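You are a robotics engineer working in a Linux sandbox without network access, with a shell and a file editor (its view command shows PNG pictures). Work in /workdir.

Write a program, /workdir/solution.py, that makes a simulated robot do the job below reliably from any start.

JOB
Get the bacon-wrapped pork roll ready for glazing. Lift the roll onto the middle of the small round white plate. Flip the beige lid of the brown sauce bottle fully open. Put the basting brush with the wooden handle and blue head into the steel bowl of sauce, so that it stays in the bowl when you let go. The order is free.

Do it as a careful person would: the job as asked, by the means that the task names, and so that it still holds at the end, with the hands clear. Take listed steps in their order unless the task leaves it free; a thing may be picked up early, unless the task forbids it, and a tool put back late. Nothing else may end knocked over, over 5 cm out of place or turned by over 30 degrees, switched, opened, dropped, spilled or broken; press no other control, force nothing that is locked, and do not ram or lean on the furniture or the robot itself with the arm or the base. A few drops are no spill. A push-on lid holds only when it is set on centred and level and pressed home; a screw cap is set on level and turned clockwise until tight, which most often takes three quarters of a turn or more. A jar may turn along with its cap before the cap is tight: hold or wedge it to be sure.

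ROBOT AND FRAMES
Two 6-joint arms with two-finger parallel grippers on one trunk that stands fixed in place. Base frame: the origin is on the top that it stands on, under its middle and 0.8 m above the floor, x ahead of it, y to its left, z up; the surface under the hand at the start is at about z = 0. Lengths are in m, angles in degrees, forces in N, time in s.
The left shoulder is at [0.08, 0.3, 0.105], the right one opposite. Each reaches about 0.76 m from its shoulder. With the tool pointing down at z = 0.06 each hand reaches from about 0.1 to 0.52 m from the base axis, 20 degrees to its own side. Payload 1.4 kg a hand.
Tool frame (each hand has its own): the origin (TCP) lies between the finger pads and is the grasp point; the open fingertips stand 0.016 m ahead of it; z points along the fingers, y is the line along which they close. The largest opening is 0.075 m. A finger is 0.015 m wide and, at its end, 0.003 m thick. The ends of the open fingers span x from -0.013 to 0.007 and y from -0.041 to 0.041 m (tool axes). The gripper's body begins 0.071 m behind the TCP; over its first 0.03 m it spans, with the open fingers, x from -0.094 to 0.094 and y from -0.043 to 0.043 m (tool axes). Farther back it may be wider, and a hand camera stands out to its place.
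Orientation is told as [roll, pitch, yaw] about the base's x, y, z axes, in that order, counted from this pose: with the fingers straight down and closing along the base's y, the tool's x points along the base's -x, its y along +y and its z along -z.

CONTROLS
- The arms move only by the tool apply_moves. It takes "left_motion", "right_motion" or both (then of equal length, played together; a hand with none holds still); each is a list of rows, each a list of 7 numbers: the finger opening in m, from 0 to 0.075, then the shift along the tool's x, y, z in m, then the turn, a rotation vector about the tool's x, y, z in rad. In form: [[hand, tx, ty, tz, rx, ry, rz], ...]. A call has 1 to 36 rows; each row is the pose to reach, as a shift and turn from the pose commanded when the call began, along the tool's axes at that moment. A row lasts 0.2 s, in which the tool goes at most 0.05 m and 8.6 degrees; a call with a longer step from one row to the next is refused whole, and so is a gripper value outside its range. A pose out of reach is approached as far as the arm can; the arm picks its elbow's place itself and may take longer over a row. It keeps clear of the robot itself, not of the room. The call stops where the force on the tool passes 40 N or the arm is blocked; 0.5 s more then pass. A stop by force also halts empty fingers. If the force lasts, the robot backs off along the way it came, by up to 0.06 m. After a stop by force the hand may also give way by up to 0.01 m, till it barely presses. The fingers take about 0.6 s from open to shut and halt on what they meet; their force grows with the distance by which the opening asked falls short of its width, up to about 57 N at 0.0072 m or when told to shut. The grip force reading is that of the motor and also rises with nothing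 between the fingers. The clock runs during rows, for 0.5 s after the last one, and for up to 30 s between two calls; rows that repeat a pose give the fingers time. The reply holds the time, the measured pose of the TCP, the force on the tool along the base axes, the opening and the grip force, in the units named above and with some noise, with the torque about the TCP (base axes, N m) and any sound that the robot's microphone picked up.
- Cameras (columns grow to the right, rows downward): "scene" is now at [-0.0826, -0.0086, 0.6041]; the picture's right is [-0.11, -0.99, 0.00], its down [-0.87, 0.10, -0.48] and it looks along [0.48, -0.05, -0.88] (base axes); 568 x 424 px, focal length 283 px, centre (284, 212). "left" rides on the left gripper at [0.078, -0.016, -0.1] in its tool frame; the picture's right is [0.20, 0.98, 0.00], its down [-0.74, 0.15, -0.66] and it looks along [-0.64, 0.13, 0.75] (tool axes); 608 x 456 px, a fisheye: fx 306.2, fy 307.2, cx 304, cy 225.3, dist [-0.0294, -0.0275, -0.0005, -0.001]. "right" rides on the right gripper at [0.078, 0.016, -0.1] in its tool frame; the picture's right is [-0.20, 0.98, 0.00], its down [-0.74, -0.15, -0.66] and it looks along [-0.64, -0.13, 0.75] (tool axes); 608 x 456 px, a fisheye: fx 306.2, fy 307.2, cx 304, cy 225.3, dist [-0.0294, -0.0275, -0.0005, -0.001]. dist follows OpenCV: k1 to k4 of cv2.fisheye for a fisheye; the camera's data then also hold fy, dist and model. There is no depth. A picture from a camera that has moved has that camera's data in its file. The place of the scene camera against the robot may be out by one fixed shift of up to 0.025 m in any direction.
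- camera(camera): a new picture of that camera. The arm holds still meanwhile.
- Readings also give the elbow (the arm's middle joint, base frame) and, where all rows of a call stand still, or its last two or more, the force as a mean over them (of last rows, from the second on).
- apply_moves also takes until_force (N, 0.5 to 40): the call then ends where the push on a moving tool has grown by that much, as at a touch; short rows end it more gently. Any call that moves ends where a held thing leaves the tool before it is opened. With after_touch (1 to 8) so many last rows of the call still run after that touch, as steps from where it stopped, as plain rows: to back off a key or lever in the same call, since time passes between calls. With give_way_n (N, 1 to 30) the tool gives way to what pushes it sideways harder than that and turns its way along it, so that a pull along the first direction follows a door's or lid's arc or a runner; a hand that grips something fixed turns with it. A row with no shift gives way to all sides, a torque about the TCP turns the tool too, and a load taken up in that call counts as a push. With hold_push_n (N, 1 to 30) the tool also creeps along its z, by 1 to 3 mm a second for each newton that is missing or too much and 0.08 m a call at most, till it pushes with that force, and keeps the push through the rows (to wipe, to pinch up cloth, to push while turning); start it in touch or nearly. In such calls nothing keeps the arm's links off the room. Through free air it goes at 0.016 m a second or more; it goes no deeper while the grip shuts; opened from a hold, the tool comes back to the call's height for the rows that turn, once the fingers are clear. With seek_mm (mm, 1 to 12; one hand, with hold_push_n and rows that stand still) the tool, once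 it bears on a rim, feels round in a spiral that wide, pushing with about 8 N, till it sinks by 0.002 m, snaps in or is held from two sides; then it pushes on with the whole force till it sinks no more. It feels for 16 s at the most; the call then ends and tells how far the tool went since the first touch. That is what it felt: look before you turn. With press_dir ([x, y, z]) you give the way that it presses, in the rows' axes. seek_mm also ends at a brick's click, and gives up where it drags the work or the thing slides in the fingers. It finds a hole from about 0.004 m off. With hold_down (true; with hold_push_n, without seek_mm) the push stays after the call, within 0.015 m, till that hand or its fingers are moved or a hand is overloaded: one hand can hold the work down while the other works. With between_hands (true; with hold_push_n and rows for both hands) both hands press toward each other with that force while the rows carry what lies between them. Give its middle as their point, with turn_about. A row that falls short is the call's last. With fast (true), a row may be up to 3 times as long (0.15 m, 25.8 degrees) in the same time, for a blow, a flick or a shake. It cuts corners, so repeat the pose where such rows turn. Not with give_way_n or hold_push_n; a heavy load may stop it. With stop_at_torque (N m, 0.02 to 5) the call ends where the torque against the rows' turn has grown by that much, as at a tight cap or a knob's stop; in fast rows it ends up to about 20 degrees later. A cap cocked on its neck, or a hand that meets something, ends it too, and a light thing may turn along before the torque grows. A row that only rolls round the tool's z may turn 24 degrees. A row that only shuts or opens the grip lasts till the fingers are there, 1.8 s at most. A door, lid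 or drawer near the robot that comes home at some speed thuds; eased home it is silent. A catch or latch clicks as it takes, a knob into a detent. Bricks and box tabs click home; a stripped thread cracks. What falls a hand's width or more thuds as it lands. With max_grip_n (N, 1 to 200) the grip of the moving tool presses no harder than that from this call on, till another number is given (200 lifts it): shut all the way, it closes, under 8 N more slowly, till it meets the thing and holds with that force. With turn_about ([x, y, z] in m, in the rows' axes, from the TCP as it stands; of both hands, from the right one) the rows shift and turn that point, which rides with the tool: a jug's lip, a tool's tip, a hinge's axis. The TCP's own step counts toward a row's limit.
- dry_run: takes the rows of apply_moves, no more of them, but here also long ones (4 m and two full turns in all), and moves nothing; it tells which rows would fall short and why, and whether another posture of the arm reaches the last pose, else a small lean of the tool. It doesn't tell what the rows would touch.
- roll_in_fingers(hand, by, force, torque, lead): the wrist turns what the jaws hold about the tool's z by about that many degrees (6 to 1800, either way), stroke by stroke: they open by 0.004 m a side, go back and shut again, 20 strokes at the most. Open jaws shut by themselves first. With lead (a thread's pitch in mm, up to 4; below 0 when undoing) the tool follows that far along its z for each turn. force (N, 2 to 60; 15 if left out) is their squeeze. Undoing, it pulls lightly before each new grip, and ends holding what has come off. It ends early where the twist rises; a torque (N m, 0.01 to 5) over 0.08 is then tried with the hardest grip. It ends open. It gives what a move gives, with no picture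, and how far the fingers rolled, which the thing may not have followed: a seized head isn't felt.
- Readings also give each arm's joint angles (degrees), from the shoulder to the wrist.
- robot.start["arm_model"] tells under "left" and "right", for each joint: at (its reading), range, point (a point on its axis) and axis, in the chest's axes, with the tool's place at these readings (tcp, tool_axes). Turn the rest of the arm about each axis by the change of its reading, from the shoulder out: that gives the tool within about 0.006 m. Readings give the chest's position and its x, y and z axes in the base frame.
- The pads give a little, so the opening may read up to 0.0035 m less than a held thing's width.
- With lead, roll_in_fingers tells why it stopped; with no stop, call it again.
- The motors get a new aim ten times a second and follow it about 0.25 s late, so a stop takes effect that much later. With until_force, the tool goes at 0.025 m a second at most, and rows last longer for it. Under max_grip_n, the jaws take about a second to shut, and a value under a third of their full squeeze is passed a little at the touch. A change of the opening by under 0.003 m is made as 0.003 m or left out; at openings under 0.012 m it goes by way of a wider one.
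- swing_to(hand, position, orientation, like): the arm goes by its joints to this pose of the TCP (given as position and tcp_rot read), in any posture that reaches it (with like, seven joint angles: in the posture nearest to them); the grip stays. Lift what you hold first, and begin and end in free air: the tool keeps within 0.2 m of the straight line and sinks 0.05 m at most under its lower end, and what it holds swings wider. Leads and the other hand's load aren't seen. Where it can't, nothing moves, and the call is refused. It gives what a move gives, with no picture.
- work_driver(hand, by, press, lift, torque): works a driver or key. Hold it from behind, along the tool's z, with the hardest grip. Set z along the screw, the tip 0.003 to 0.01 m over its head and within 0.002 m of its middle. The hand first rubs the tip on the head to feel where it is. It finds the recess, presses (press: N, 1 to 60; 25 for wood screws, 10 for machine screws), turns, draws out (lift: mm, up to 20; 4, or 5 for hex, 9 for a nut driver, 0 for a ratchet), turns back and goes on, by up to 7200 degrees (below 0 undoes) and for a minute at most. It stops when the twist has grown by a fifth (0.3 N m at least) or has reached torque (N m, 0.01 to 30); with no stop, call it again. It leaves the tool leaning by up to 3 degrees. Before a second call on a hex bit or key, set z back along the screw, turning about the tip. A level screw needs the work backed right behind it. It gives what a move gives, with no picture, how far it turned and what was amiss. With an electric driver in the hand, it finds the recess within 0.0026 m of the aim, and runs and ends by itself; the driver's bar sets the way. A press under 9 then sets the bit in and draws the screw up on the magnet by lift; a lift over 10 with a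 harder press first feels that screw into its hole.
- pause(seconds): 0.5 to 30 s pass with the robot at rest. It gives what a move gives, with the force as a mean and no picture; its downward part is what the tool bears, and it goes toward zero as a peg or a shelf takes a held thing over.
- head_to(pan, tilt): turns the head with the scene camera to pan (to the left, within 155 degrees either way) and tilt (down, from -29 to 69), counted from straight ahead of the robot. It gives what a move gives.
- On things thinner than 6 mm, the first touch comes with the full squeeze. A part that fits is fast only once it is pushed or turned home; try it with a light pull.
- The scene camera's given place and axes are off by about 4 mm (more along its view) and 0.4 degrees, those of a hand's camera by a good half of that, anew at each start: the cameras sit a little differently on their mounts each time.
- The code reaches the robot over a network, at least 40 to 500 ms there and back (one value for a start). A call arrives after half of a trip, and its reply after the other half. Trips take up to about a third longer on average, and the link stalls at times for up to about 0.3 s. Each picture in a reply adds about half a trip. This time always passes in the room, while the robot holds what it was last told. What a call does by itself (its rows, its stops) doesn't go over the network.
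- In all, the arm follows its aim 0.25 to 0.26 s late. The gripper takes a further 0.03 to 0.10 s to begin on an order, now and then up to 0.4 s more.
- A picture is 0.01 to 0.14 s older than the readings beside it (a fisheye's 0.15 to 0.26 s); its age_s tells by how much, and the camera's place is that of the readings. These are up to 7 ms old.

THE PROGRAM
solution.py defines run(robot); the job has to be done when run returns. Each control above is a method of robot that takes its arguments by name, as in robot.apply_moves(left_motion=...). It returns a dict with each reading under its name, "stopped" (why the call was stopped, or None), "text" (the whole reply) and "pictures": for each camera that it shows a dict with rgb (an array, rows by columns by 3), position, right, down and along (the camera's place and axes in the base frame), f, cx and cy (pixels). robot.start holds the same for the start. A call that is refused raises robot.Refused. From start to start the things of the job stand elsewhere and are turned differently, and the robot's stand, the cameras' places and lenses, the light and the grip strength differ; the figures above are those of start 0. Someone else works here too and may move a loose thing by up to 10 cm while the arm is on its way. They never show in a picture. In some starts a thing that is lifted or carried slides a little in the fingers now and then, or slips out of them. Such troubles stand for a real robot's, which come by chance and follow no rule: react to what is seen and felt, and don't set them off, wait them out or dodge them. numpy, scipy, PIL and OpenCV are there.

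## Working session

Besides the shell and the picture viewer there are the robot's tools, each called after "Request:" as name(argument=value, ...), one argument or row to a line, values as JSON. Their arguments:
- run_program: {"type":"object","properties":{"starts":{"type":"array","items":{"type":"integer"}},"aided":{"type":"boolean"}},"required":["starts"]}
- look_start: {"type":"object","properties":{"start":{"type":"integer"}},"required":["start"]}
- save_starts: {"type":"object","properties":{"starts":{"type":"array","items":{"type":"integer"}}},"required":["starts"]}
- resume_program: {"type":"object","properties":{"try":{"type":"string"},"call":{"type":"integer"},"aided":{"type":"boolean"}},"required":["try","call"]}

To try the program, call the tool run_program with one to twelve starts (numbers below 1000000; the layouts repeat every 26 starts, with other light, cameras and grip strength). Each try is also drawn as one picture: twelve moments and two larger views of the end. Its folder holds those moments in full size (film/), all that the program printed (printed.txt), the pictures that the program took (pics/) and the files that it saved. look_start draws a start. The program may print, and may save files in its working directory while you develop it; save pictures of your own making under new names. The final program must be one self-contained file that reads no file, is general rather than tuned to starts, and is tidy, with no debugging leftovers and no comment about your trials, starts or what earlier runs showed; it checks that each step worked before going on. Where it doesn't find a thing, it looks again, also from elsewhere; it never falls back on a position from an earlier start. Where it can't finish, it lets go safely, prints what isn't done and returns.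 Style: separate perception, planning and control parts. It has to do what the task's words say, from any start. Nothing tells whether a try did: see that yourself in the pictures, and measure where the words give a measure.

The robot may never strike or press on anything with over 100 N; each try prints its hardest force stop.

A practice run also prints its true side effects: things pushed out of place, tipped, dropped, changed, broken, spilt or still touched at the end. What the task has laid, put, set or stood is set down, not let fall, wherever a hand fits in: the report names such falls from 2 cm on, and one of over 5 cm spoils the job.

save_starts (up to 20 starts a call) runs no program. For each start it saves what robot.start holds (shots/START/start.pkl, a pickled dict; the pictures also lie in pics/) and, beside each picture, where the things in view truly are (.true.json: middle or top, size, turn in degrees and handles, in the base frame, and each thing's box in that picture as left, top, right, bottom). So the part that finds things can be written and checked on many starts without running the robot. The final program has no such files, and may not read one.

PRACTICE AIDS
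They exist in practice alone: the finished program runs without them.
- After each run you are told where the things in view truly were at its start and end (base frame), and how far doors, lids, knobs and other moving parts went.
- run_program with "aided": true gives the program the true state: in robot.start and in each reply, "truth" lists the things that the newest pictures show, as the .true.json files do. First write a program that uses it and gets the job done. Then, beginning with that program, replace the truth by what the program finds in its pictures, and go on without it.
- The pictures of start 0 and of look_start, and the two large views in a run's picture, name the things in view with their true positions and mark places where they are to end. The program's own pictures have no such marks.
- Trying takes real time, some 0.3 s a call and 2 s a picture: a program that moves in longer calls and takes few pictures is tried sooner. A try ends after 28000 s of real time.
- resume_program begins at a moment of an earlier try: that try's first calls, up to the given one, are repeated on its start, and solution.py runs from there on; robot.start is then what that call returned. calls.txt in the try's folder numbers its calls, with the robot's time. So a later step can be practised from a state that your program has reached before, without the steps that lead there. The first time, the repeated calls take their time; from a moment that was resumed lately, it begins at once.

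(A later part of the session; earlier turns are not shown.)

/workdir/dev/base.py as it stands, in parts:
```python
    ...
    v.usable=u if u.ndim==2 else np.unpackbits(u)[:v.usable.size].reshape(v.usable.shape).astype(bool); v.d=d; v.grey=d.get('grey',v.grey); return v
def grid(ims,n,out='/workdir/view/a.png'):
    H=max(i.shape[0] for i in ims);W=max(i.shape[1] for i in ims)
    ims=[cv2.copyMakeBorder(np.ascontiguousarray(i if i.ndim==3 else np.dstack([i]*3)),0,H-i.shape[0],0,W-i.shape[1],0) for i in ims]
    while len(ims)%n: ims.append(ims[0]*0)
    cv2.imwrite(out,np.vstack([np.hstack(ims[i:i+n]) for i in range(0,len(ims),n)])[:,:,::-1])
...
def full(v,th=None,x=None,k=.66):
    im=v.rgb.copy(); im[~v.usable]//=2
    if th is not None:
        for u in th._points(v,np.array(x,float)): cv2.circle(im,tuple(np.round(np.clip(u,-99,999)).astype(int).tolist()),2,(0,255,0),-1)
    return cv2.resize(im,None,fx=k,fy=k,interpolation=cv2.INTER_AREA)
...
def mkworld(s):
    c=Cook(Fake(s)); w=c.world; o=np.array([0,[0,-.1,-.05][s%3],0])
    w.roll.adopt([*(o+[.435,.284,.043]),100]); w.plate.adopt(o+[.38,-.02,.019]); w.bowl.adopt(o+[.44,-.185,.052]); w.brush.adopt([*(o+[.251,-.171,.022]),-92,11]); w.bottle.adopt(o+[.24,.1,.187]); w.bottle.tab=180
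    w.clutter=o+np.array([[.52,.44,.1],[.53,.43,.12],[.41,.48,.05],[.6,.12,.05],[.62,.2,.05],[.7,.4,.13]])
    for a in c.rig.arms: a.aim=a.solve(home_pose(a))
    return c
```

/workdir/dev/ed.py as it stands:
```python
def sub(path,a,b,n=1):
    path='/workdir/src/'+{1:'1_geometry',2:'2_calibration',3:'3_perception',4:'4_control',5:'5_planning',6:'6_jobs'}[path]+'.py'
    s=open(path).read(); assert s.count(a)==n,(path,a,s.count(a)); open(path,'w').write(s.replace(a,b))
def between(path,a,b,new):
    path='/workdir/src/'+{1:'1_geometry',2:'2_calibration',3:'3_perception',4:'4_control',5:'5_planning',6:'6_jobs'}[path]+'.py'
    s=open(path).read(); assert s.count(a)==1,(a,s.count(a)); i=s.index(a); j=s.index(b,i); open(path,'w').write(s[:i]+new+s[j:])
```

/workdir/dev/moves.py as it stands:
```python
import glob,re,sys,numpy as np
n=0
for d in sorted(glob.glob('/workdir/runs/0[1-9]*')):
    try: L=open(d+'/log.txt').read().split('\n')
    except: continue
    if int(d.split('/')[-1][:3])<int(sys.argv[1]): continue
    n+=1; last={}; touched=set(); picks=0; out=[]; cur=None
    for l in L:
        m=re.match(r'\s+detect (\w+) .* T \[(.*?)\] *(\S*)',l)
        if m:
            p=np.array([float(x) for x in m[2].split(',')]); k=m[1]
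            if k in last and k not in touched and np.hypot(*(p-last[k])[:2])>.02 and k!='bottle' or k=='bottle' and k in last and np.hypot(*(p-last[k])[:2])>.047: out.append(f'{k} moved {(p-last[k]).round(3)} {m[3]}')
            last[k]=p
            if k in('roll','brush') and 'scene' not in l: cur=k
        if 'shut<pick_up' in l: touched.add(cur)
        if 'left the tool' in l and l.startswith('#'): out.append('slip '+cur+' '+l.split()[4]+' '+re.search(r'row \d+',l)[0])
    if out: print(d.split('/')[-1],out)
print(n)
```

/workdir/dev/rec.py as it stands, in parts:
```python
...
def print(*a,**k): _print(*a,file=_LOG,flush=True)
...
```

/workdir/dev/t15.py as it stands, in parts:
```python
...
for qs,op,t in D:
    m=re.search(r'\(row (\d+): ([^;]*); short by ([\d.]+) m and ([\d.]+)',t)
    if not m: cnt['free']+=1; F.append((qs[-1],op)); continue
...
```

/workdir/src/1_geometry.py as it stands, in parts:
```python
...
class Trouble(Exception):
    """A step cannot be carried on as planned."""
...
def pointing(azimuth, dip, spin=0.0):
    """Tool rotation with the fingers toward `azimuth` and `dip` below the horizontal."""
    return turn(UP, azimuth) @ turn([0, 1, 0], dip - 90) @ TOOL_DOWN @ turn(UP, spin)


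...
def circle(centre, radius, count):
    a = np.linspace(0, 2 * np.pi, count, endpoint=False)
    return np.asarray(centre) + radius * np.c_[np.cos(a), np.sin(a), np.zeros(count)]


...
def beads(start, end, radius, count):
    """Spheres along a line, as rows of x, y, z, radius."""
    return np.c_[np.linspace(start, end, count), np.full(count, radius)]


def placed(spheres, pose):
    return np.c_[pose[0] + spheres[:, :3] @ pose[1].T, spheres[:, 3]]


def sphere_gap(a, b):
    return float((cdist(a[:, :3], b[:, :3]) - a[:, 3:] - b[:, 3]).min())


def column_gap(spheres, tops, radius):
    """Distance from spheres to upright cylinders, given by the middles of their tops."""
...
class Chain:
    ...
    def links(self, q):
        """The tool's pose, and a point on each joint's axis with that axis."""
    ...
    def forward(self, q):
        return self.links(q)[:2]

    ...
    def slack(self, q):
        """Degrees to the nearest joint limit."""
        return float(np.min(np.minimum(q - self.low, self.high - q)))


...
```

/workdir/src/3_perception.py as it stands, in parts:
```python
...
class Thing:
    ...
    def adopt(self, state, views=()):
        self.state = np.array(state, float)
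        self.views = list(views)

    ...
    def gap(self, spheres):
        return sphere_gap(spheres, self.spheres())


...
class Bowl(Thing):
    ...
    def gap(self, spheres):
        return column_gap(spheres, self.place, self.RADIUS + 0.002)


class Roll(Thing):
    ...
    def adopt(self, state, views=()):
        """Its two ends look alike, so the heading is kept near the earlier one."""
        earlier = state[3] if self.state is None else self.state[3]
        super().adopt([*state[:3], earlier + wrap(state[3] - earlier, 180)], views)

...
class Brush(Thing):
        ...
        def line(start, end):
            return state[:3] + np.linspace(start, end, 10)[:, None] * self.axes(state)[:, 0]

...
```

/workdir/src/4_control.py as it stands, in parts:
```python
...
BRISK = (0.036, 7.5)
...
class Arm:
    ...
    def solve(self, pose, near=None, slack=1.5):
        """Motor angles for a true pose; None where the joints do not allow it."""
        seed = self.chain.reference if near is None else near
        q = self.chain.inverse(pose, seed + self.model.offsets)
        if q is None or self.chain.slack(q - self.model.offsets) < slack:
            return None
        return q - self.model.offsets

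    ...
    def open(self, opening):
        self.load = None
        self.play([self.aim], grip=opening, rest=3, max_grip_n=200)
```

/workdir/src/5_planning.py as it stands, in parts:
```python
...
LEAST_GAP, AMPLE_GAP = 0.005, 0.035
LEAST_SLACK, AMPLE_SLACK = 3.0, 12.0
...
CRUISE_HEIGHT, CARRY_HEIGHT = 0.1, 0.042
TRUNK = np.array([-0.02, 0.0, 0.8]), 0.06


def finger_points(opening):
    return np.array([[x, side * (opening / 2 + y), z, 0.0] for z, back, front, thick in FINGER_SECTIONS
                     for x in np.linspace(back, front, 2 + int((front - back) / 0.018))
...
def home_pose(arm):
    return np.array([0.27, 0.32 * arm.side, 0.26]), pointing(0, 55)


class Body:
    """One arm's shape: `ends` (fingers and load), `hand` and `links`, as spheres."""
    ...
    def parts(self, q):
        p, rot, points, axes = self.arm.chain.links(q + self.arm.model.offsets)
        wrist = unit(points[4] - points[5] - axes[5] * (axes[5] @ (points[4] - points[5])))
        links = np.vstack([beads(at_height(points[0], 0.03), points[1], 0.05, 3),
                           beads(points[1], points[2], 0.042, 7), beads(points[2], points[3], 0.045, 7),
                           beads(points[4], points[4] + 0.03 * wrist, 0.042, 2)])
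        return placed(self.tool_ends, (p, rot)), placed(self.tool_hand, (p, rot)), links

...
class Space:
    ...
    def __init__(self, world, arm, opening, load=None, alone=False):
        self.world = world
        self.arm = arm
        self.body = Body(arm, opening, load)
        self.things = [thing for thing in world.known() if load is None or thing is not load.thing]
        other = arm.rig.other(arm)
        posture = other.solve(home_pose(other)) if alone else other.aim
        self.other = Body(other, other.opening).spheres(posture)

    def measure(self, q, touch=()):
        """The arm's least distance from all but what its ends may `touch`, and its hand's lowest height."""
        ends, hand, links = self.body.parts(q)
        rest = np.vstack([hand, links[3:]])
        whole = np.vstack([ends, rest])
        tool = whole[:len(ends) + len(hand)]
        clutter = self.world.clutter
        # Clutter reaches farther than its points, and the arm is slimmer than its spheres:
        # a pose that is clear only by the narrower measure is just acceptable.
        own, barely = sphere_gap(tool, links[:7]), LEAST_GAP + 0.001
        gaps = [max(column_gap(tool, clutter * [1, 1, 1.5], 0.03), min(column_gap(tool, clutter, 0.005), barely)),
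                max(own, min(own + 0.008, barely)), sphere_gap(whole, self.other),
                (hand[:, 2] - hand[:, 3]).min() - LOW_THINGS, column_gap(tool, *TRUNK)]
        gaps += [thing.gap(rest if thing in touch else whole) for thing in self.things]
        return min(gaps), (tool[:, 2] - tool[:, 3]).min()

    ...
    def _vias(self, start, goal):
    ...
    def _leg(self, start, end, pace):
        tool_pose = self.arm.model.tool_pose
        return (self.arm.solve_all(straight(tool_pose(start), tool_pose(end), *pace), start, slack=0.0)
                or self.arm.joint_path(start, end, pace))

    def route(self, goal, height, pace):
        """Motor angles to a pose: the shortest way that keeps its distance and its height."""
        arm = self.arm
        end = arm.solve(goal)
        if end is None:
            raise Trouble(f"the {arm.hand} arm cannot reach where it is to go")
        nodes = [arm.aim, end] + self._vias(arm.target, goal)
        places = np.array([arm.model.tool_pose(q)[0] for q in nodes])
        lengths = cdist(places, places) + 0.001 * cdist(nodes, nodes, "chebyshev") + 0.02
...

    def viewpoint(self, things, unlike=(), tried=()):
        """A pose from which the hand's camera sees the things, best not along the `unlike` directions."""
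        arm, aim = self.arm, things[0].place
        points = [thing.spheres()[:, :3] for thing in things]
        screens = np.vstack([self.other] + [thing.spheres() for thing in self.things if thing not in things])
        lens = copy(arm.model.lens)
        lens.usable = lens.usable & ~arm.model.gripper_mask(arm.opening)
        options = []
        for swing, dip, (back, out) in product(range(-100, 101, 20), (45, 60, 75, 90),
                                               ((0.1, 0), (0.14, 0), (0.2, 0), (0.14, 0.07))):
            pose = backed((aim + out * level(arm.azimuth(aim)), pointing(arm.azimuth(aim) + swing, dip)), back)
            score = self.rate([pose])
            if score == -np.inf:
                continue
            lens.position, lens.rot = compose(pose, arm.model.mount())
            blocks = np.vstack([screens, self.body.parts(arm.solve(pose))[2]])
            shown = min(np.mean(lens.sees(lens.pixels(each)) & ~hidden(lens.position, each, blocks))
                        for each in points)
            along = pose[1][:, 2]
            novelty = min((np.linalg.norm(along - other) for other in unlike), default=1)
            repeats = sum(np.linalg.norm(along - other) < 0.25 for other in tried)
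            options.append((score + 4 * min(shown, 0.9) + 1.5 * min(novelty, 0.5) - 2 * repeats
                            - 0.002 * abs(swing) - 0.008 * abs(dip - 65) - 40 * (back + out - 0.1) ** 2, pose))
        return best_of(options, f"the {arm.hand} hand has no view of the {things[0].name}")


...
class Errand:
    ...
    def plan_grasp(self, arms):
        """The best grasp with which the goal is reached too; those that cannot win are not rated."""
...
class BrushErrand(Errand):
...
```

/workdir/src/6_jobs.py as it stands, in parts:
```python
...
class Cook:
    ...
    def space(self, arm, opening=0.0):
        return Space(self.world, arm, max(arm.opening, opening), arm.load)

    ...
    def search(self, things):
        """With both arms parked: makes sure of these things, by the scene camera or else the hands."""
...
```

```bash
cd /workdir && cat > dev/t16.py <<'E'
__name__='x'
exec(open('/workdir/dev/t15.py').read())
import matplotlib; matplotlib.use('Agg'); import matplotlib.pyplot as plt
P=np.array([arm.chain.forward(b[0])[0] for b in B]); op=np.array([b[1] for b in B])
def own(q,op):
    e,h,l=Body(arm,op).parts(q); tool=np.vstack([e,h]); return sphere_gap(tool,l[:7]),column_gap(tool,*TRUNK)
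O=np.array([own(b[0],b[1]) for b in B])
f,a=plt.subplots(2,2,figsize=(12,11))
s=a[0,0].scatter(-P[:,1],P[:,0],c=O[:,0]*1000,vmin=-15,vmax=40,cmap='jet',s=10); plt.colorbar(s); a[0,0].set_aspect(1)
r=np.hypot(P[:,0]-.06,P[:,1]+.3)
a[0,1].scatter(r,P[:,2],c=O[:,0]*1000,vmin=-15,vmax=40,cmap='jet',s=10)
a[1,0].scatter(O[:,0],O[:,1],s=8); a[1,0].grid()
Q=np.array([b[0] for b in B]); a[1,1].scatter(Q[:,0],O[:,0],s=8); a[1,1].grid()
plt.tight_layout(); plt.savefig('/workdir/view/a.png',dpi=80)
E
python3 dev/t16.py
```

```text
Traceback (most recent call last):
  File "/workdir/dev/t16.py", line 3, in <module>
    import matplotlib; matplotlib.use('Agg'); import matplotlib.pyplot as plt
    ^^^^^^^^^^^^^^^^^
ModuleNotFoundError: No module named 'matplotlib'
```

View /workdir/view/a.png

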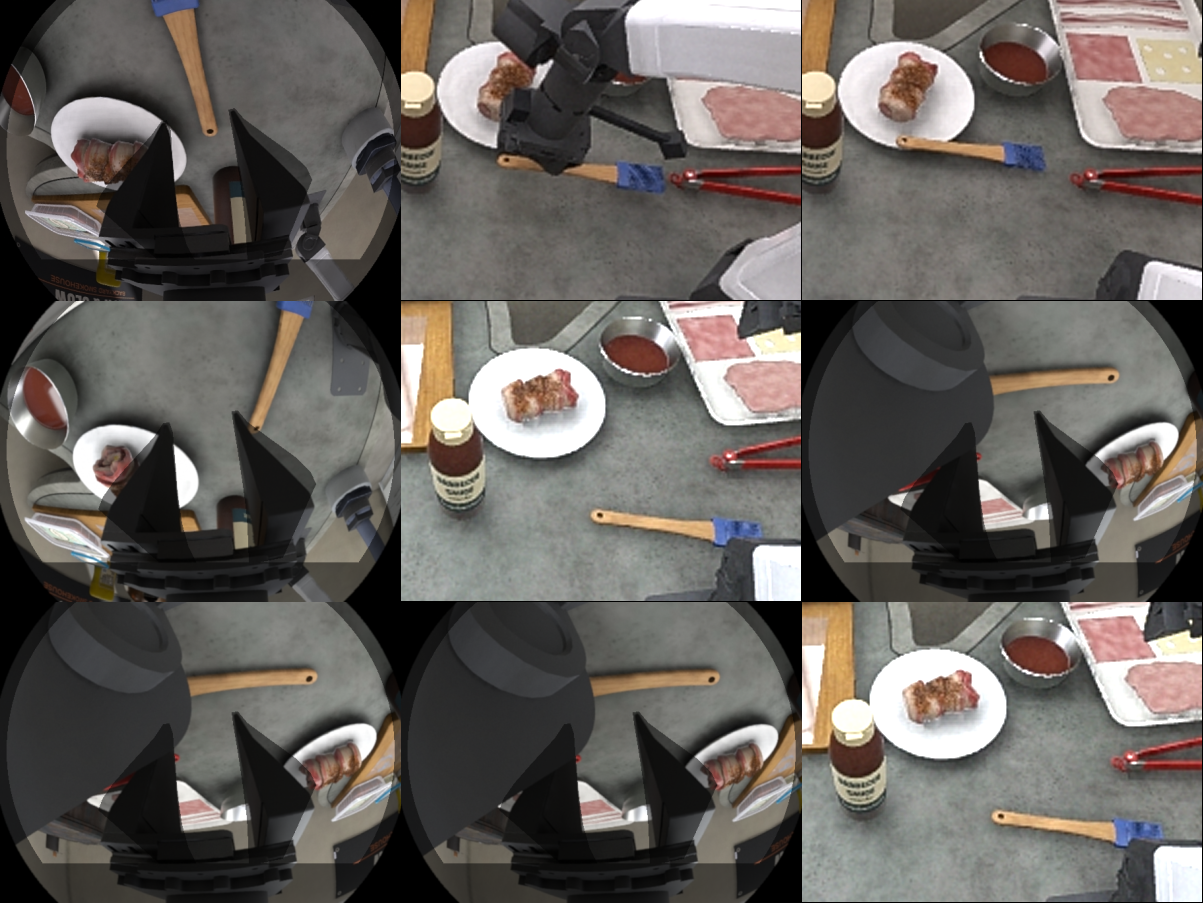

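```bash
cd /workdir && cat >> dev/base.py <<'E'
def scatter(x,y,c=None,lo=0,hi=1,S=450,title=''):
    im=np.full((S,S,3),255,np.uint8); x=np.asarray(x);y=np.asarray(y)
    fx=lambda v:int(40+(v-x.min())/(np.ptp(x)+1e-9)*(S-50)); fy=lambda v:int(S-25-(v-y.min())/(np.ptp(y)+1e-9)*(S-45))
    for arr,hor in ((x,1),(y,0)):
        st=10**np.floor(np.log10(np.ptp(arr)/2)); st*=2 if np.ptp(arr)/st>10 else 1
        for v in np.arange(np.ceil(arr.min()/st),arr.max()/st)*st:
            if hor: cv2.line(im,(fx(v),0),(fx(v),S-20),(220,)*3); cv2.putText(im,f'{v:.3g}',(fx(v)-12,S-6),0,.35,(0,0,0))
            else: cv2.line(im,(35,fy(v)),(S,fy(v)),(220,)*3); cv2.putText(im,f'{v:.3g}',(0,fy(v)+4),0,.35,(0,0,0))
    col=cv2.applyColorMap(np.clip((np.asarray(c if c is not None else x*0)-lo)/(hi-lo)*255,0,255).astype(np.uint8)[None],cv2.COLORMAP_JET)[0,:,::-1]
    for a,b,k in zip(x,y,col): cv2.circle(im,(fx(a),fy(b)),2,k.tolist(),-1)
    cv2.putText(im,title,(45,12),0,.45,(0,0,0)); return im
E
cat > dev/t16.py <<'E'
__name__='x'
exec(open('/workdir/dev/t15.py').read())
P=np.array([arm.chain.forward(b[0])[0] for b in B]); op=np.array([b[1] for b in B])
def own(q,op):
    e,h,l=Body(arm,op).parts(q); tool=np.vstack([e,h]); return sphere_gap(tool,l[:7]),column_gap(tool,*TRUNK)
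O=np.array([own(b[0],b[1]) for b in B])
r=np.hypot(P[:,0]-.06,P[:,1]+.3);Q=np.array([b[0] for b in B])
grid([scatter(-P[:,1],P[:,0],O[:,0],-.015,.04,title='-y,x'),scatter(r,P[:,2],O[:,0],-.015,.04,title='r,z'),scatter(O[:,0],O[:,1],title='own,trunk'),scatter(Q[:,0],O[:,0],title='q1,own')],2)
E
python3 dev/t16.py
```

```text
(no output)
```

View /workdir/view/a.png

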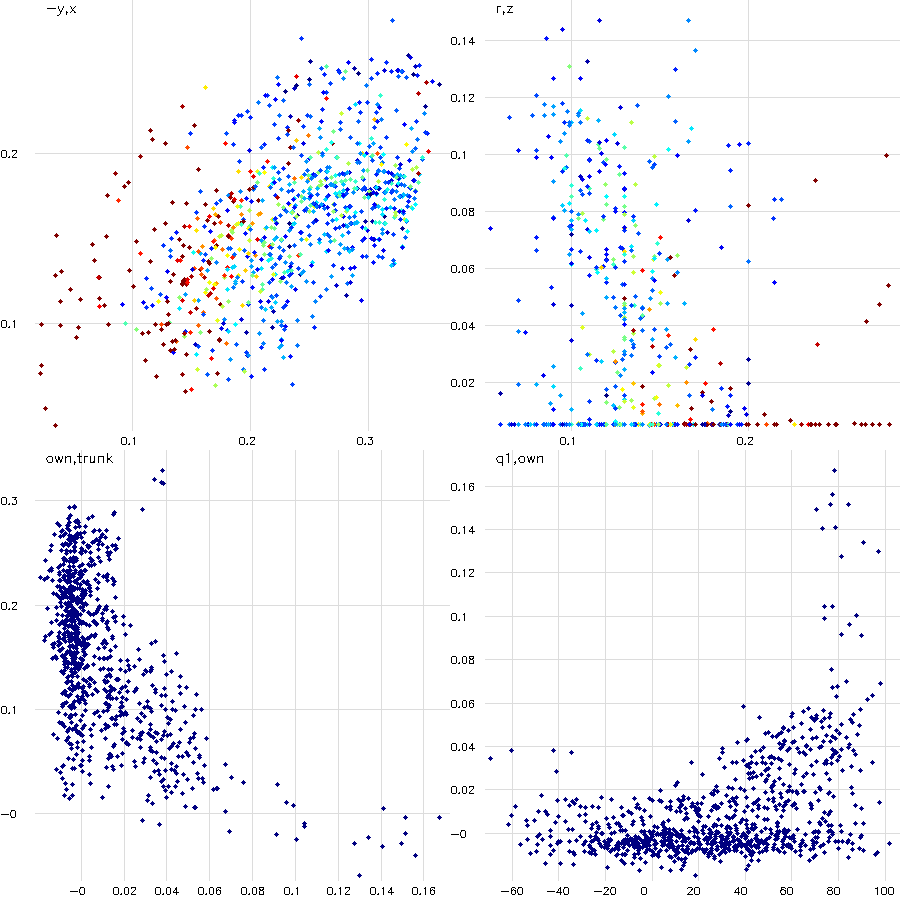

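```bash
cd /workdir && cat > dev/t17.py <<'E'
__name__='x'
exec(open('/workdir/dev/t15.py').read())
def pts(q,op):
    e,h,l=Body(arm,op).parts(q); return np.vstack([e,h]),l
TB=[pts(b[0],b[1]) for b in B]; T=np.array([t for t,_ in TB]); O=np.array([sphere_gap(t,l[:7]) for t,l in TB]); K=np.array([column_gap(t,*TRUNK) for t,l in TB])
# free samples: the rows before the boundary
FR=[]
for qs,op,t in D:
    m=re.search(r'\(row (\d+)',t); k=int(m[1])-5 if m else len(qs)
    FR+=[pts(q,op)[0] for q in qs[max(0,k-1):max(k,0)]]
FR=np.vstack(FR); FR[:,2]-=0
# occupancy of free points: lowest free height per cell
im=np.full((80,80),.15)
for p in FR:
    i,j=int((.3-p[0])/.005),int((0-p[1])/.005)
    if 0<=i<80 and 0<=j<80: im[i,j]=min(im[i,j],p[2]-p[3])
a=cv2.applyColorMap(np.clip(im/.15*255,0,255).astype(np.uint8),cv2.COLORMAP_JET)[:,:,::-1]; a=cv2.resize(np.ascontiguousarray(a),None,fx=9,fy=9,interpolation=0)
for v in np.arange(0,.4,.05): cv2.putText(a,f'{-v:.2f}',(int(v/.005*9),12),0,.4,(255,255,255)); cv2.putText(a,f'{.3-v:.2f}',(0,int(v/.005*9)+4),0,.4,(255,255,255))
grid([a],1)
def box(x):
    c=np.array([x[0],-.3,0]); d=np.abs(T[...,:3]-c)-x[1:4]
    return (np.linalg.norm(np.maximum(d,0),axis=-1)+np.minimum(d.max(-1),0)-T[...,3]).min(1)
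sel=K>.02
for x0 in ([.06,.06,.13,.06],[.06,.1,.1,.06]):
    r=least_squares(lambda x:np.minimum(box(x)-x[4],O+.005)[sel],[*x0,0.01],loss='cauchy',f_scale=.004); print(r.x,np.percentile(r.fun*1000,[0,2,10,50,90,98,100]))
E
python3 dev/t17.py
```

```text
[ 0.135   0.2988  0.4406  0.3453 -0.298 ] [-19.2769 -11.7333  -5.6883  -0.118    9.3272  20.2515  68.5479]
[-1.5982  1.837   0.2471  0.2006 -0.1409] [-27.388  -12.0683  -5.9106   1.2198  13.1621  19.947   73.9749]
```

View /workdir/view/a.png

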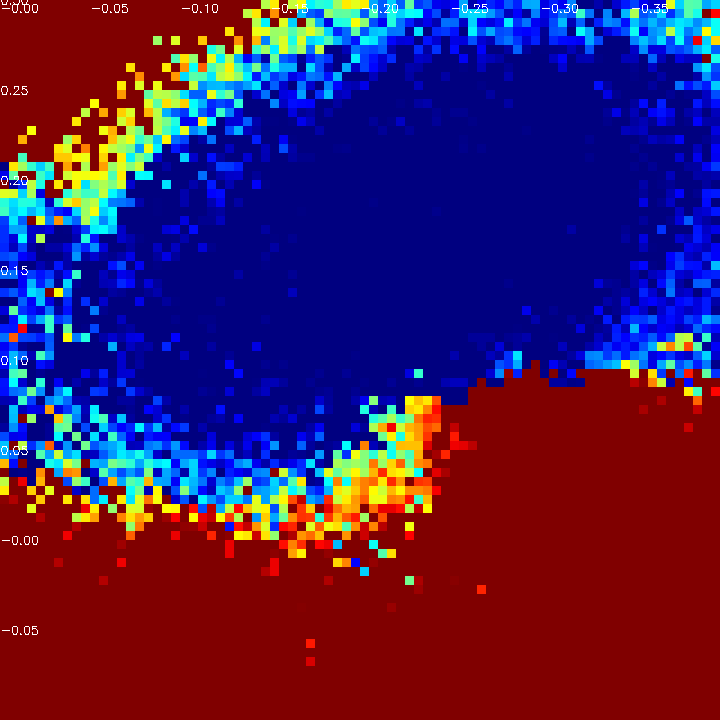

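```bash
cd /workdir && cat > dev/t18.py <<'E'
__name__='x'
exec(open('/workdir/dev/t15.py').read())
def pts(q,op):
    e,h,l=Body(arm,op).parts(q); return np.vstack([e,h]),l
TB=[pts(b[0],b[1]) for b in B]; O=np.array([sphere_gap(t,l[:7]) for t,l in TB]); K=np.array([column_gap(t,*TRUNK) for t,l in TB])
PO=[arm.chain.forward(b[0]) for b in B]
sel=O>.006
ims=[]
for nm,p in dict(tcp=[0,0,0],palm=[-.04,0,-.08],corner=[-.085,0,-.074],wrist=[-.042,0,-.15],cam=[.08,.016,-.105],mid=[-.02,0,-.04]).items():
    X=np.array([a+r@p for a,r in PO])[sel]
    ims.append(scatter(-X[:,1],X[:,0],X[:,2],0,.2,400,nm))
grid(ims,3)
E
python3 dev/t18.py
```

```text
(no output)
```

View /workdir/view/a.png

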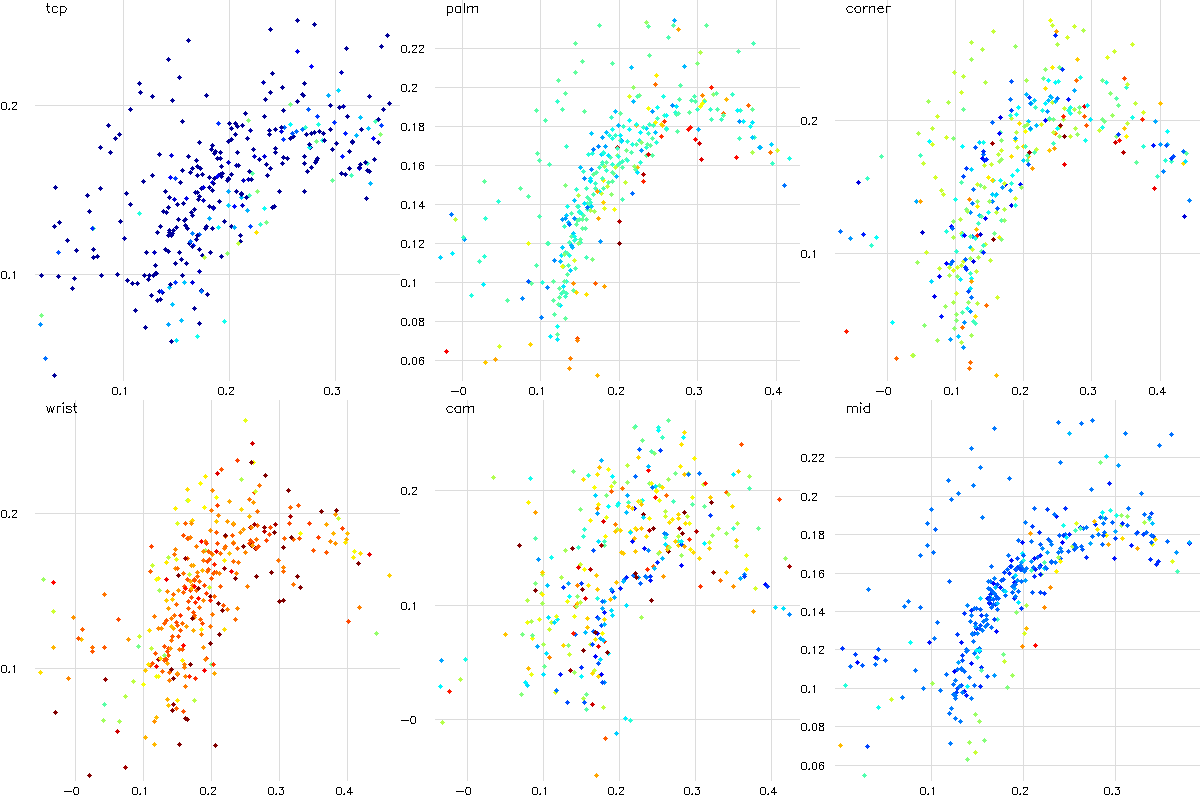

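```bash
cd /workdir && cat > dev/t19.py <<'E'
__name__='x'
exec(open('/workdir/dev/t15.py').read())
def pts(q,op):
    e,h,l=Body(arm,op).parts(q); return np.vstack([e,h]),l
TB=[pts(b[0],b[1]) for b in B]; O=np.array([sphere_gap(t,l[:7]) for t,l in TB]); K=np.array([column_gap(t,*TRUNK) for t,l in TB])
PO=[arm.chain.forward(b[0]) for b in B]; A=np.array([a for a,_ in PO]); R=np.array([r for _,r in PO]); op=np.array([b[1] for b in B])
def g(x,n=9):
    p=np.linspace(x[0:3],x[3:6],n); X=A[:,None]+np.einsum('nij,kj->nki',R,p)
    d=X-[x[6],-.3,x[7]]; d[...,1]=np.maximum(np.abs(d[...,1])-x[8],0)
    return np.linalg.norm(d,axis=-1).min(1)-x[9]
sel=K>.02
def res(x): return np.minimum(g(x),O+.004)[sel]
rng=np.random.default_rng(0); out=[]
for i in range(12):
    x0=np.r_[-.02,0,-.03,-.04,0,-.07,.06,.02,.05,.125]+rng.normal(0,.01,10)
    r=least_squares(res,x0,loss='cauchy',f_scale=.003); out.append((r.cost,r.x,r.fun))
out.sort(key=lambda o:o[0])
for c_,x,f in out[:4]: print(round(c_*1e3,3),x,np.percentile(f*1000,[0,2,10,50,90,95,98,100]).round(1))
x=out[0][1]; G=g(x); M=np.minimum(G,O+.004)
grid([scatter(G[sel],O[sel],op[sel],.03,.075,title='g,own'),scatter(M,K,title='min,trunk')],2)
bad=np.where(sel&(M>.012))[0]
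for i in bad[:25]: print(A[i].round(3),B[i][0].round(),op[i],round(G[i],3),round(O[i],3),round(K[i],3),B[i][2:])
E
python3 dev/t19.py
```

```text
5.216 [-0.0253  0.0292 -0.0602 -0.0251 -0.0331 -0.0521  0.0489  0.0573  0.0597  0.0968] [-26.4 -11.8  -6.4   0.3  12.2  18.7  42.4  95.6]
5.217 [-0.0253 -0.032  -0.0507 -0.0249  0.0281 -0.0585  0.0478  0.0544  0.0593  0.099 ] [-25.6 -12.6  -6.6   0.2  12.   18.7  42.4  95.6]
5.217 [-0.0249  0.0281 -0.0585 -0.0253 -0.032  -0.0507  0.0478  0.0544  0.0593  0.099 ] [-25.6 -12.6  -6.6   0.2  12.   18.7  42.4  95.6]
5.217 [-0.0253 -0.032  -0.0507 -0.0248  0.0281 -0.0585  0.0481  0.0545  0.0595  0.0987] [-25.6 -12.6  -6.6   0.2  12.   18.7  42.4  95.6]
[ 0.133 -0.181  0.059] [ 17.  -4. 137.  70.  67.  42.] 0.03 0.018 0.033 0.14 (0.01, 0.0)
[ 0.187 -0.252  0.047] [-29. -24. 150.  58.  58.  25.] 0.03 0.022 0.009 0.199 (0.006, 0.0)
[ 0.179 -0.288  0.082] [ 19. -32. 137.  82. 113. 105.] 0.03 0.031 0.012 0.182 (0.01, 0.0)
[ 0.176 -0.183  0.005] [ 65. -36. 159.  38. 122.  57.] 0.03 0.024 0.037 0.103 (0.005, 0.0)
[ 0.189 -0.284  0.082] [ 53. -26. 142.  75. 110. -62.] 0.03 0.02 0.012 0.149 (0.012, 0.0)
[ 0.205 -0.332  0.005] [  4. -47. 162.  40. 114.  42.] 0.03 0.031 0.02 0.189 (0.009, 0.0)
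[ 0.178 -0.282  0.098] [  8. -42. 136.  79. 104.  91.] 0.03 0.034 0.012 0.179 (0.011, 0.0)
[ 0.187 -0.249  0.005] [ 48. -39. 160.  50. 125.  73.] 0.03 0.017 0.012 0.117 (0.007, 0.0)
[ 0.141 -0.106  0.005] [ 49. -26. 158.  20.  72.  22.] 0.075 0.06 0.032 0.085 (0.011, 0.0)
[ 0.184 -0.263  0.047] [ -8. -27. 144.  67.  86.  76.] 0.03 0.019 0.016 0.207 (0.011, 0.0)
[ 0.172 -0.088  0.005] [ 40. -19. 158.   7.  55. -12.] 0.075 0.076 0.031 0.108 (0.01, 0.0)
[ 0.183 -0.096  0.005] [ 70. -19. 152.  17. 110.  19.] 0.03 0.089 0.052 0.094 (0.008, 0.0)
[ 0.223 -0.277  0.025] [-22. -30. 153.  47.  48. -62.] 0.075 0.053 0.017 0.254 (0.005, 0.0)
[ 0.188 -0.086  0.005] [ 55. -24. 159.   5.  84.  -1.] 0.03 0.088 0.039 0.12 (0.01, 0.0)
[ 0.189 -0.257  0.075] [ 36. -39. 142.  70. 119.  83.] 0.03 0.036 0.013 0.122 (0.006, 0.0)
[ 0.208 -0.116  0.005] [ 60. -27. 160.   9. 108.  22.] 0.075 0.087 0.054 0.114 (0.006, 0.0)
[ 0.241 -0.349  0.005] [-42. -23. 156.  34.  47. -59.] 0.03 0.066 0.038 0.329 (0.008, 0.0)
[ 0.168 -0.336  0.005] [ -6. -19. 149.  59.  84. -77.] 0.03 0.013 0.013 0.244 (0.004, 0.0)
[ 0.181 -0.093  0.005] [ 68. -29. 163.   4. 107.  18.] 0.03 0.08 0.053 0.1 (0.011, 0.0)
[ 0.151 -0.078  0.005] [ 77. -28. 162.   5. 108.  20.] 0.075 0.074 0.055 0.056 (0.011, 0.0)
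[ 0.183 -0.272  0.005] [  6. -30. 153.  53.  99.  68.] 0.03 0.015 0.012 0.163 (0.006, 0.0)
[ 0.184 -0.28   0.005] [  8. -31. 154.  54. 103.  73.] 0.03 0.014 0.011 0.166 (0.006, 0.0)
[ 0.17  -0.146  0.018] [ 79. -15. 146.  49. 103. -87.] 0.075 0.012 0.047 0.055 (0.01, 0.0)
[ 0.183 -0.259  0.043] [   8.  -28.  144.   71.   68. -106.] 0.03 0.022 0.015 0.194 (0.012, 0.0)
[ 0.203 -0.146  0.005] [ 49. -20. 150.  28.  97.  18.] 0.075 0.085 0.029 0.134 (0.011, 0.0)
```

View /workdir/view/a.png

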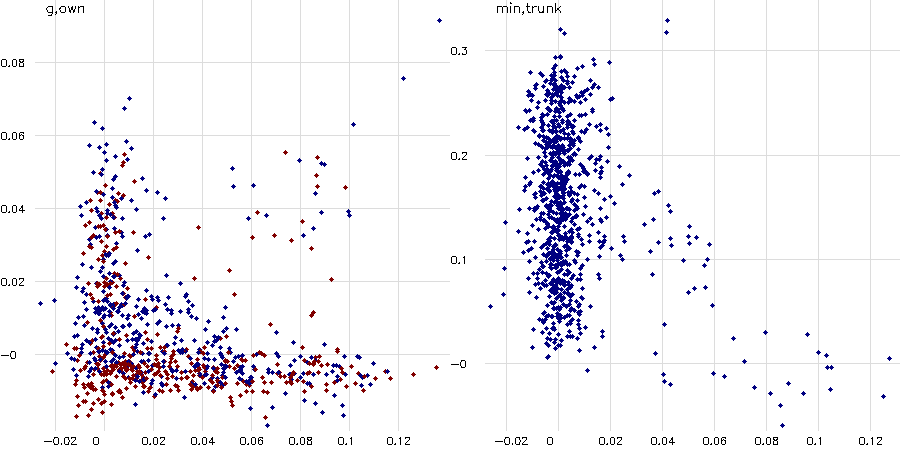

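```bash
cd /workdir && cat dev/ed.py; cat > dev/t20.py <<'E'
exec(open('/workdir/dev/base.py').read())
c=mkworld(1); w=c.world; arm=c.rig.arms[1]
w.roll.adopt([*(w.plate.place+[0,0,.011]),100]); w.brush.adopt([.146,-.219,.006,335,0])
q=arm.solve((np.array([.0444,-.170,.106]),pointing(155,120)),slack=-5); print(q)
arm.aim=q; sp=c.space(arm,.045); print(sp.measure(q))
e,h,l=sp.body.parts(q); tool=np.vstack([e,h]); print(sphere_gap(tool,l[:7]),column_gap(tool,*TRUNK),sphere_gap(np.vstack([tool,l[3:]]),sp.other),[t.gap(np.vstack([tool,l[3:]])) for t in sp.things])
try: print(len(sp.route(home_pose(arm),CRUISE_HEIGHT,BRISK)))
except Trouble as t: print(t)
E
python3 dev/t20.py; grep -n "TROUBLE no free" runs/023_start39/log.txt | tail -2; sed -n 222,262p runs/023_start39/log.txt | cut -c1-200
```

```text
def sub(path,a,b,n=1):
    path='/workdir/src/'+{1:'1_geometry',2:'2_calibration',3:'3_perception',4:'4_control',5:'5_planning',6:'6_jobs'}[path]+'.py'
    s=open(path).read(); assert s.count(a)==n,(path,a,s.count(a)); open(path,'w').write(s.replace(a,b))
def between(path,a,b,new):
    path='/workdir/src/'+{1:'1_geometry',2:'2_calibration',3:'3_perception',4:'4_control',5:'5_planning',6:'6_jobs'}[path]+'.py'
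    s=open(path).read(); assert s.count(a)==1,(a,s.count(a)); i=s.index(a); j=s.index(b,i); open(path,'w').write(s[:i]+new+s[j:])
[124.7108  -1.6618 122.609   85.5531 104.6079 -26.8376]
(0.0029621770264546265, np.float64(0.09020832012979886))
0.022774610824452493 0.0029621770264546265 0.2944441701975927 [0.22144495692540417, 0.29369374949441507, 0.2850367973451543, 0.08415493750088127, 0.1799296013595645]
no free way was found for the right arm
233:TROUBLE no free way was found for the right arm
234:TROUBLE no free way was found for the right arm
   detect bottle v73 left [0.2409 0.0099 0.1921] 0.79 T [0.239, 0.0, 0.191]   -0.0
   observe bottle True [0.2409 0.0099 0.1921]
#192 l t420 cpu0.1 go<withdraw n8 aim [0.27 0.32 0.26] err [-0.2  0.2  0. ] F [-1.0, 0.0, 1.3] w 0.075 
TROUBLE no free way was found for the right arm
TROUBLE no free way was found for the right arm
#195 l t425 cpu2.0 go<inspect n8 aim [0.214 0.052 0.279] err [1.5 0.8 0.1] F [-1.7, 2.3, -3.2] w 0.075 
   detect bottle v76 left [0.2413 0.0092 0.1913] 0.79 T [0.239, 0.0, 0.191]   -0.0
   observe bottle True [0.2413 0.0092 0.1913]
#197 l t428 cpu0.1 go<withdraw n8 aim [0.27 0.32 0.26] err [-0.6  0.5  0.2] F [0.5, 1.3, 2.7] w 0.075 
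TROUBLE no free way was found for the right arm
TROUBLE no free way was found for the right arm
TROUBLE no free way was found for the right arm
TROUBLE no free way was found for the right arm
#201 r t436 cpu2.5 go<inspect n12 aim [ 0.194 -0.207  0.142] err [-0.6 -2.6  1.4] F [1.0, 1.4, 0.9] w 0.0445 
   detect brush v80 right [  0.1475  -0.2171   0.0023 334.0378   2.3711] 0.98 T [0.14, -0.224, 0.005] -27.0 179 
   observe brush True [  0.1467  -0.2183   0.0066 335.1447  -0.4297]
   plan_grasp right (180, 90, 0, 0.057) 0.03
#203 r t447 cpu7.1 go<approach n11 aim [ 0.096 -0.195  0.087] err [-0.7  0.7  0.8] F [0.2, 0.9, 1.7] w 0.0296 
   detect brush v81 right [  0.1498  -0.22     0.0137 334.2263   7.4593] 0.95 T [0.14, -0.224, 0.005] -27.0 179 
   observe brush True [  0.147   -0.2181   0.0059 334.8521  -0.0116]
#205 r t450 cpu0.5 pick_up<carry n2 aim [ 0.095 -0.194  0.071] err [-1.1 -1.9  3.8] F [0.6, -0.9, -0.3] w 0.0296 
#206 r t451 cpu0.0 feel<pick_up n10 aim [ 0.095 -0.194  0.025] err [-1.2 -1.9 49.8] F [1.0, 0.0, -0.7] w 0.0296 
#207 r t452 cpu0.0 feel<pick_up n5 aim [ 0.095 -0.194  0.003] err [-1.2 -1.9 71.8] F [0.6, -0.8, -0.3] w 0.0296 
#208 r t455 cpu0.0 shut<pick_up n1 aim [ 0.095 -0.194  0.003] err [-0.6 -2.3 71.5] F [-0.5, 0.4, -0.6] w 0.0 
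#209 r t457 cpu0.0 open<pick_up n1 aim [ 0.095 -0.194  0.003] err [-0.6 -2.2 71.9] F [0.1, 0.4, 0.0] w 0.03 
TROUBLE the fingers did not close on the brush
#210 r t459 cpu0.0 back_out<withdraw n4 aim [ 0.095 -0.194  0.063] err [-0.  -0.  62.6] F [2.4, -0.7, -2.1] w 0.03 
#211 r t464 cpu0.1 go<withdraw n22 aim [ 0.27 -0.32  0.26] err [-2.5 -0.2  1.7] F [0.0, 0.3, -2.2] w 0.03 
#213 r t468 cpu0.6 go<inspect n9 aim [ 0.182 -0.202  0.141] err [-0.1 -0.8  1.4] F [-0.7, 0.6, 1.3] w 0.03 
   detect brush v83 right [  0.1495  -0.217   -0.0003 333.7474   1.3251] 0.98 T [0.14, -0.224, 0.005] -27.0 179 
   observe brush True [  0.1478  -0.2186   0.0061 334.755   -1.2136]
   plan_grasp right (0, 80, 0, 0.033) 0.03
#215 r t479 cpu6.2 go<approach n17 aim [ 0.107 -0.199  0.086] err [ 1.5 -0.5  1. ] F [0.2, 1.6, 1.9] w 0.03 
   detect brush v84 right [  0.1455  -0.2189   0.0094 334.9368  -0.3432] 1.0 T [0.14, -0.224, 0.005] -27.0 179 
   observe brush True [  0.1464  -0.2194   0.0087 334.884   -0.5747]
#217 r t482 cpu0.7 pick_up<carry n1 aim [ 0.107 -0.201  0.073] err [1.8 1.1 3.6] F [-0.1, 1.0, 1.8] w 0.03 
#218 r t483 cpu0.0 feel<pick_up n10 aim [ 0.114 -0.204  0.028] err [-5.   4.3 49. ] F [0.5, 1.1, 1.3] w 0.03 
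#219 r t484 cpu0.0 feel<pick_up n5 aim [ 0.117 -0.206  0.006] err [-8.2  5.8 70.6] F [-0.2, 1.2, 1.7] w 0.03 
#220 r t487 cpu0.0 shut<pick_up n1 aim [ 0.117 -0.206  0.006] err [-9.2  5.6 70.7] F [-0.1, -0.1, 0.3] w 0.0 
#221 r t489 cpu0.0 open<pick_up n1 aim [ 0.117 -0.206  0.006] err [-9.2  5.6 70.7] F [-0.3, -0.5, -0.6] w 0.03 
TROUBLE the fingers did not close on the brush
```

```bash
cd /workdir && cp -r src src_bak023 && python3 - <<'E'
exec(open('dev/ed.py').read())
sub(5,'''TRUNK = np.array([-0.02, 0.0, 0.8]), 0.06
''','''TRUNK = np.array([-0.02, 0.0, 0.8]), 0.06
# The robot keeps the rail of the fingers (tool frame) this far from its arm's foot (from the first joint).
RAIL = beads([-0.025, -0.03, -0.055], [-0.025, 0.03, -0.055], 0.0, 3)
FOOT = beads([-0.012, -0.06, -0.009], [-0.012, 0.06, -0.009], 0.098, 7)
''')
sub(5,'''        own, barely = sphere_gap(tool, links[:7]), LEAST_GAP + 0.001
''','''        barely = LEAST_GAP + 0.001
        own = min(sphere_gap(tool, links[:7]), sphere_gap(placed(RAIL, self.arm.model.tool_pose(q)), self.foot))
''')
sub(5,'''        self.body = Body(arm, opening, load)
        self.things''','''        self.body = Body(arm, opening, load)
        self.foot = placed(FOOT, (arm.chain.points[0], np.eye(3)))
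        self.things''')
between(5,'    def route(self','    def viewpoint','''    def _search(self, nodes, ramp, height):
        """The shortest clear chain of legs from the first node to the second, or None."""
        tool_pose = self.arm.model.tool_pose
        places = np.array([tool_pose(q)[0] for q in nodes])
        lengths = cdist(places, places) + 0.001 * cdist(nodes, nodes, "chebyshev") + 0.02
        chains = [(0, *vias, 1) for count in range(3) for vias in permutations(range(2, len(nodes)), count)]
        at_ends = np.array([self.measure(q) for q in nodes[:2]])

        def clear(q):
            """Next to its ends a route may be as tight and as low as they are."""
            away = np.linalg.norm(places[:2] - tool_pose(q)[0], axis=1)
            needed = np.minimum((at_ends + ramp * away[:, None]).min(0), (0.015 + 0.05 * ramp, height))
            return np.all(self.measure(q) >= needed - 0.004)

        verdicts = {}
        for chain in sorted(chains, key=lambda chain: lengths[chain[:-1], chain[1:]].sum()):
            legs = list(zip(chain, chain[1:]))
            for a, b in legs:
                if (a, b) not in verdicts and all(verdicts.get(leg, True) for leg in legs):
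                    verdicts[a, b] = clear(nodes[b]) and all(map(clear, self._leg(nodes[a], nodes[b], (0.025, 8))))
            if all(verdicts.get(leg) for leg in legs):
                return [(nodes[a], nodes[b]) for a, b in legs]
        return None

    def route(self, goal, height, pace):
        """Motor angles to a pose: the shortest way that keeps its distance and its height."""
        arm = self.arm
        ends = [arm.aim, arm.solve(goal)]
        if ends[1] is None:
            raise Trouble(f"the {arm.hand} arm cannot reach where it is to go")
        vias = self._vias(arm.target, goal)
        for ramp, spread in ((0.25, 0), (0.08, 0), (0.0, 0), (0.0, 12), (0.0, 20), (0.0, 30), (0.0, 30)):
            if spread:
                strewn = [q + np.random.normal(0, spread, len(q)) for q in 16 * ends]
                vias = vias[:1] + [q for q in strewn if arm.chain.slack(q) > LEAST_SLACK]
            legs = self._search(ends + vias, ramp, height)
            if legs:
                return [q for start, end in legs for q in self._leg(start, end, pace) + [end]][:-1]
        raise Trouble(f"no free way was found for the {arm.hand} arm")

''')
E
python3 - <<'E'
exec(open('/workdir/dev/base.py').read())
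c=mkworld(1); w=c.world; arm=c.rig.arms[1]
w.roll.adopt([*(w.plate.place+[0,0,.011]),100]); w.brush.adopt([.146,-.219,.006,335,0])
q=arm.solve((np.array([.0444,-.170,.106]),pointing(155,120)),slack=-5)
arm.aim=q; sp=c.space(arm,.045); print(sp.measure(q))
for i in range(8):
  t=time.time()
  try: r=sp.route(home_pose(arm),CRUISE_HEIGHT,BRISK); print(len(r),min(sp.measure(q)[0] for q in r),time.time()-t)
  except Trouble as x: print(x,time.time()-t)
arm.aim=arm.solve(home_pose(arm))
e=BrushErrand(w); t=time.time()
try: g=e.plan_grasp(c.rig.arms); print(g.arm.hand,g.style,time.time()-t)
except Trouble as x: print(x,time.time()-t)
E
```

```text
(0.0029621770264546265, np.float64(0.09020832012979886))
27 -0.000863625724028344 0.30798912048339844
25 0.0012247983538517457 0.35199499130249023
26 6.964936365058683e-05 0.31551194190979004
32 3.0204415821619146e-05 0.4404916763305664
24 0.002505201405587118 0.35529184341430664
24 0.0004051293422124985 0.2775716781616211
32 -0.0005678273580481466 0.38486528396606445
27 0.00017932607947133972 0.3118906021118164
no hand can take the brush to the bowl 8.866485834121704
```

```bash
cd /workdir && python3 dev/moves.py 016 2>&1 | tail -25 | cut -c1-200; (python3 dev/t12.py move 90 1 > /tmp/m1.txt & python3 dev/t12.py move 90 2 > /tmp/m2.txt; wait); cat /tmp/m1.txt /tmp/m2.txt | grep FAIL; cat /tmp/m1.txt /tmp/m2.txt | wc -l
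```

```text
018_start5 ['brush moved [-0.004  0.098 -0.017] -53.0']
019_start16 ['brush moved [-0.015  0.069 -0.016] -94.0']
019_start17 ['brush moved [-0.011  0.058 -0.016] -94.0', 'slip brush go<set_down row 7']
019_start18 ['brush moved [-0.082 -0.041 -0.016] -95.0']
019_start20 ['slip brush go<set_down row 10']
019_start22 ['brush moved [-0.079  0.005 -0.016] -105.0']
021_start29 ['brush moved [ 0.001  0.055 -0.017] -98.0', 'slip brush _run<pick_up row 4', 'slip brush _run<go row 10']
021_start31 ['brush moved [-0.013  0.051 -0.016] -91.0', 'brush moved [-0.01   0.026  0.   ] -92.0']
022_start33 ['slip brush _run<pick_up row 4']
023_start38 ['slip roll pick_up<carry row 3']
023_start39 ['brush moved [-0.111  0.047 -0.017] -27.0']
44
180
```

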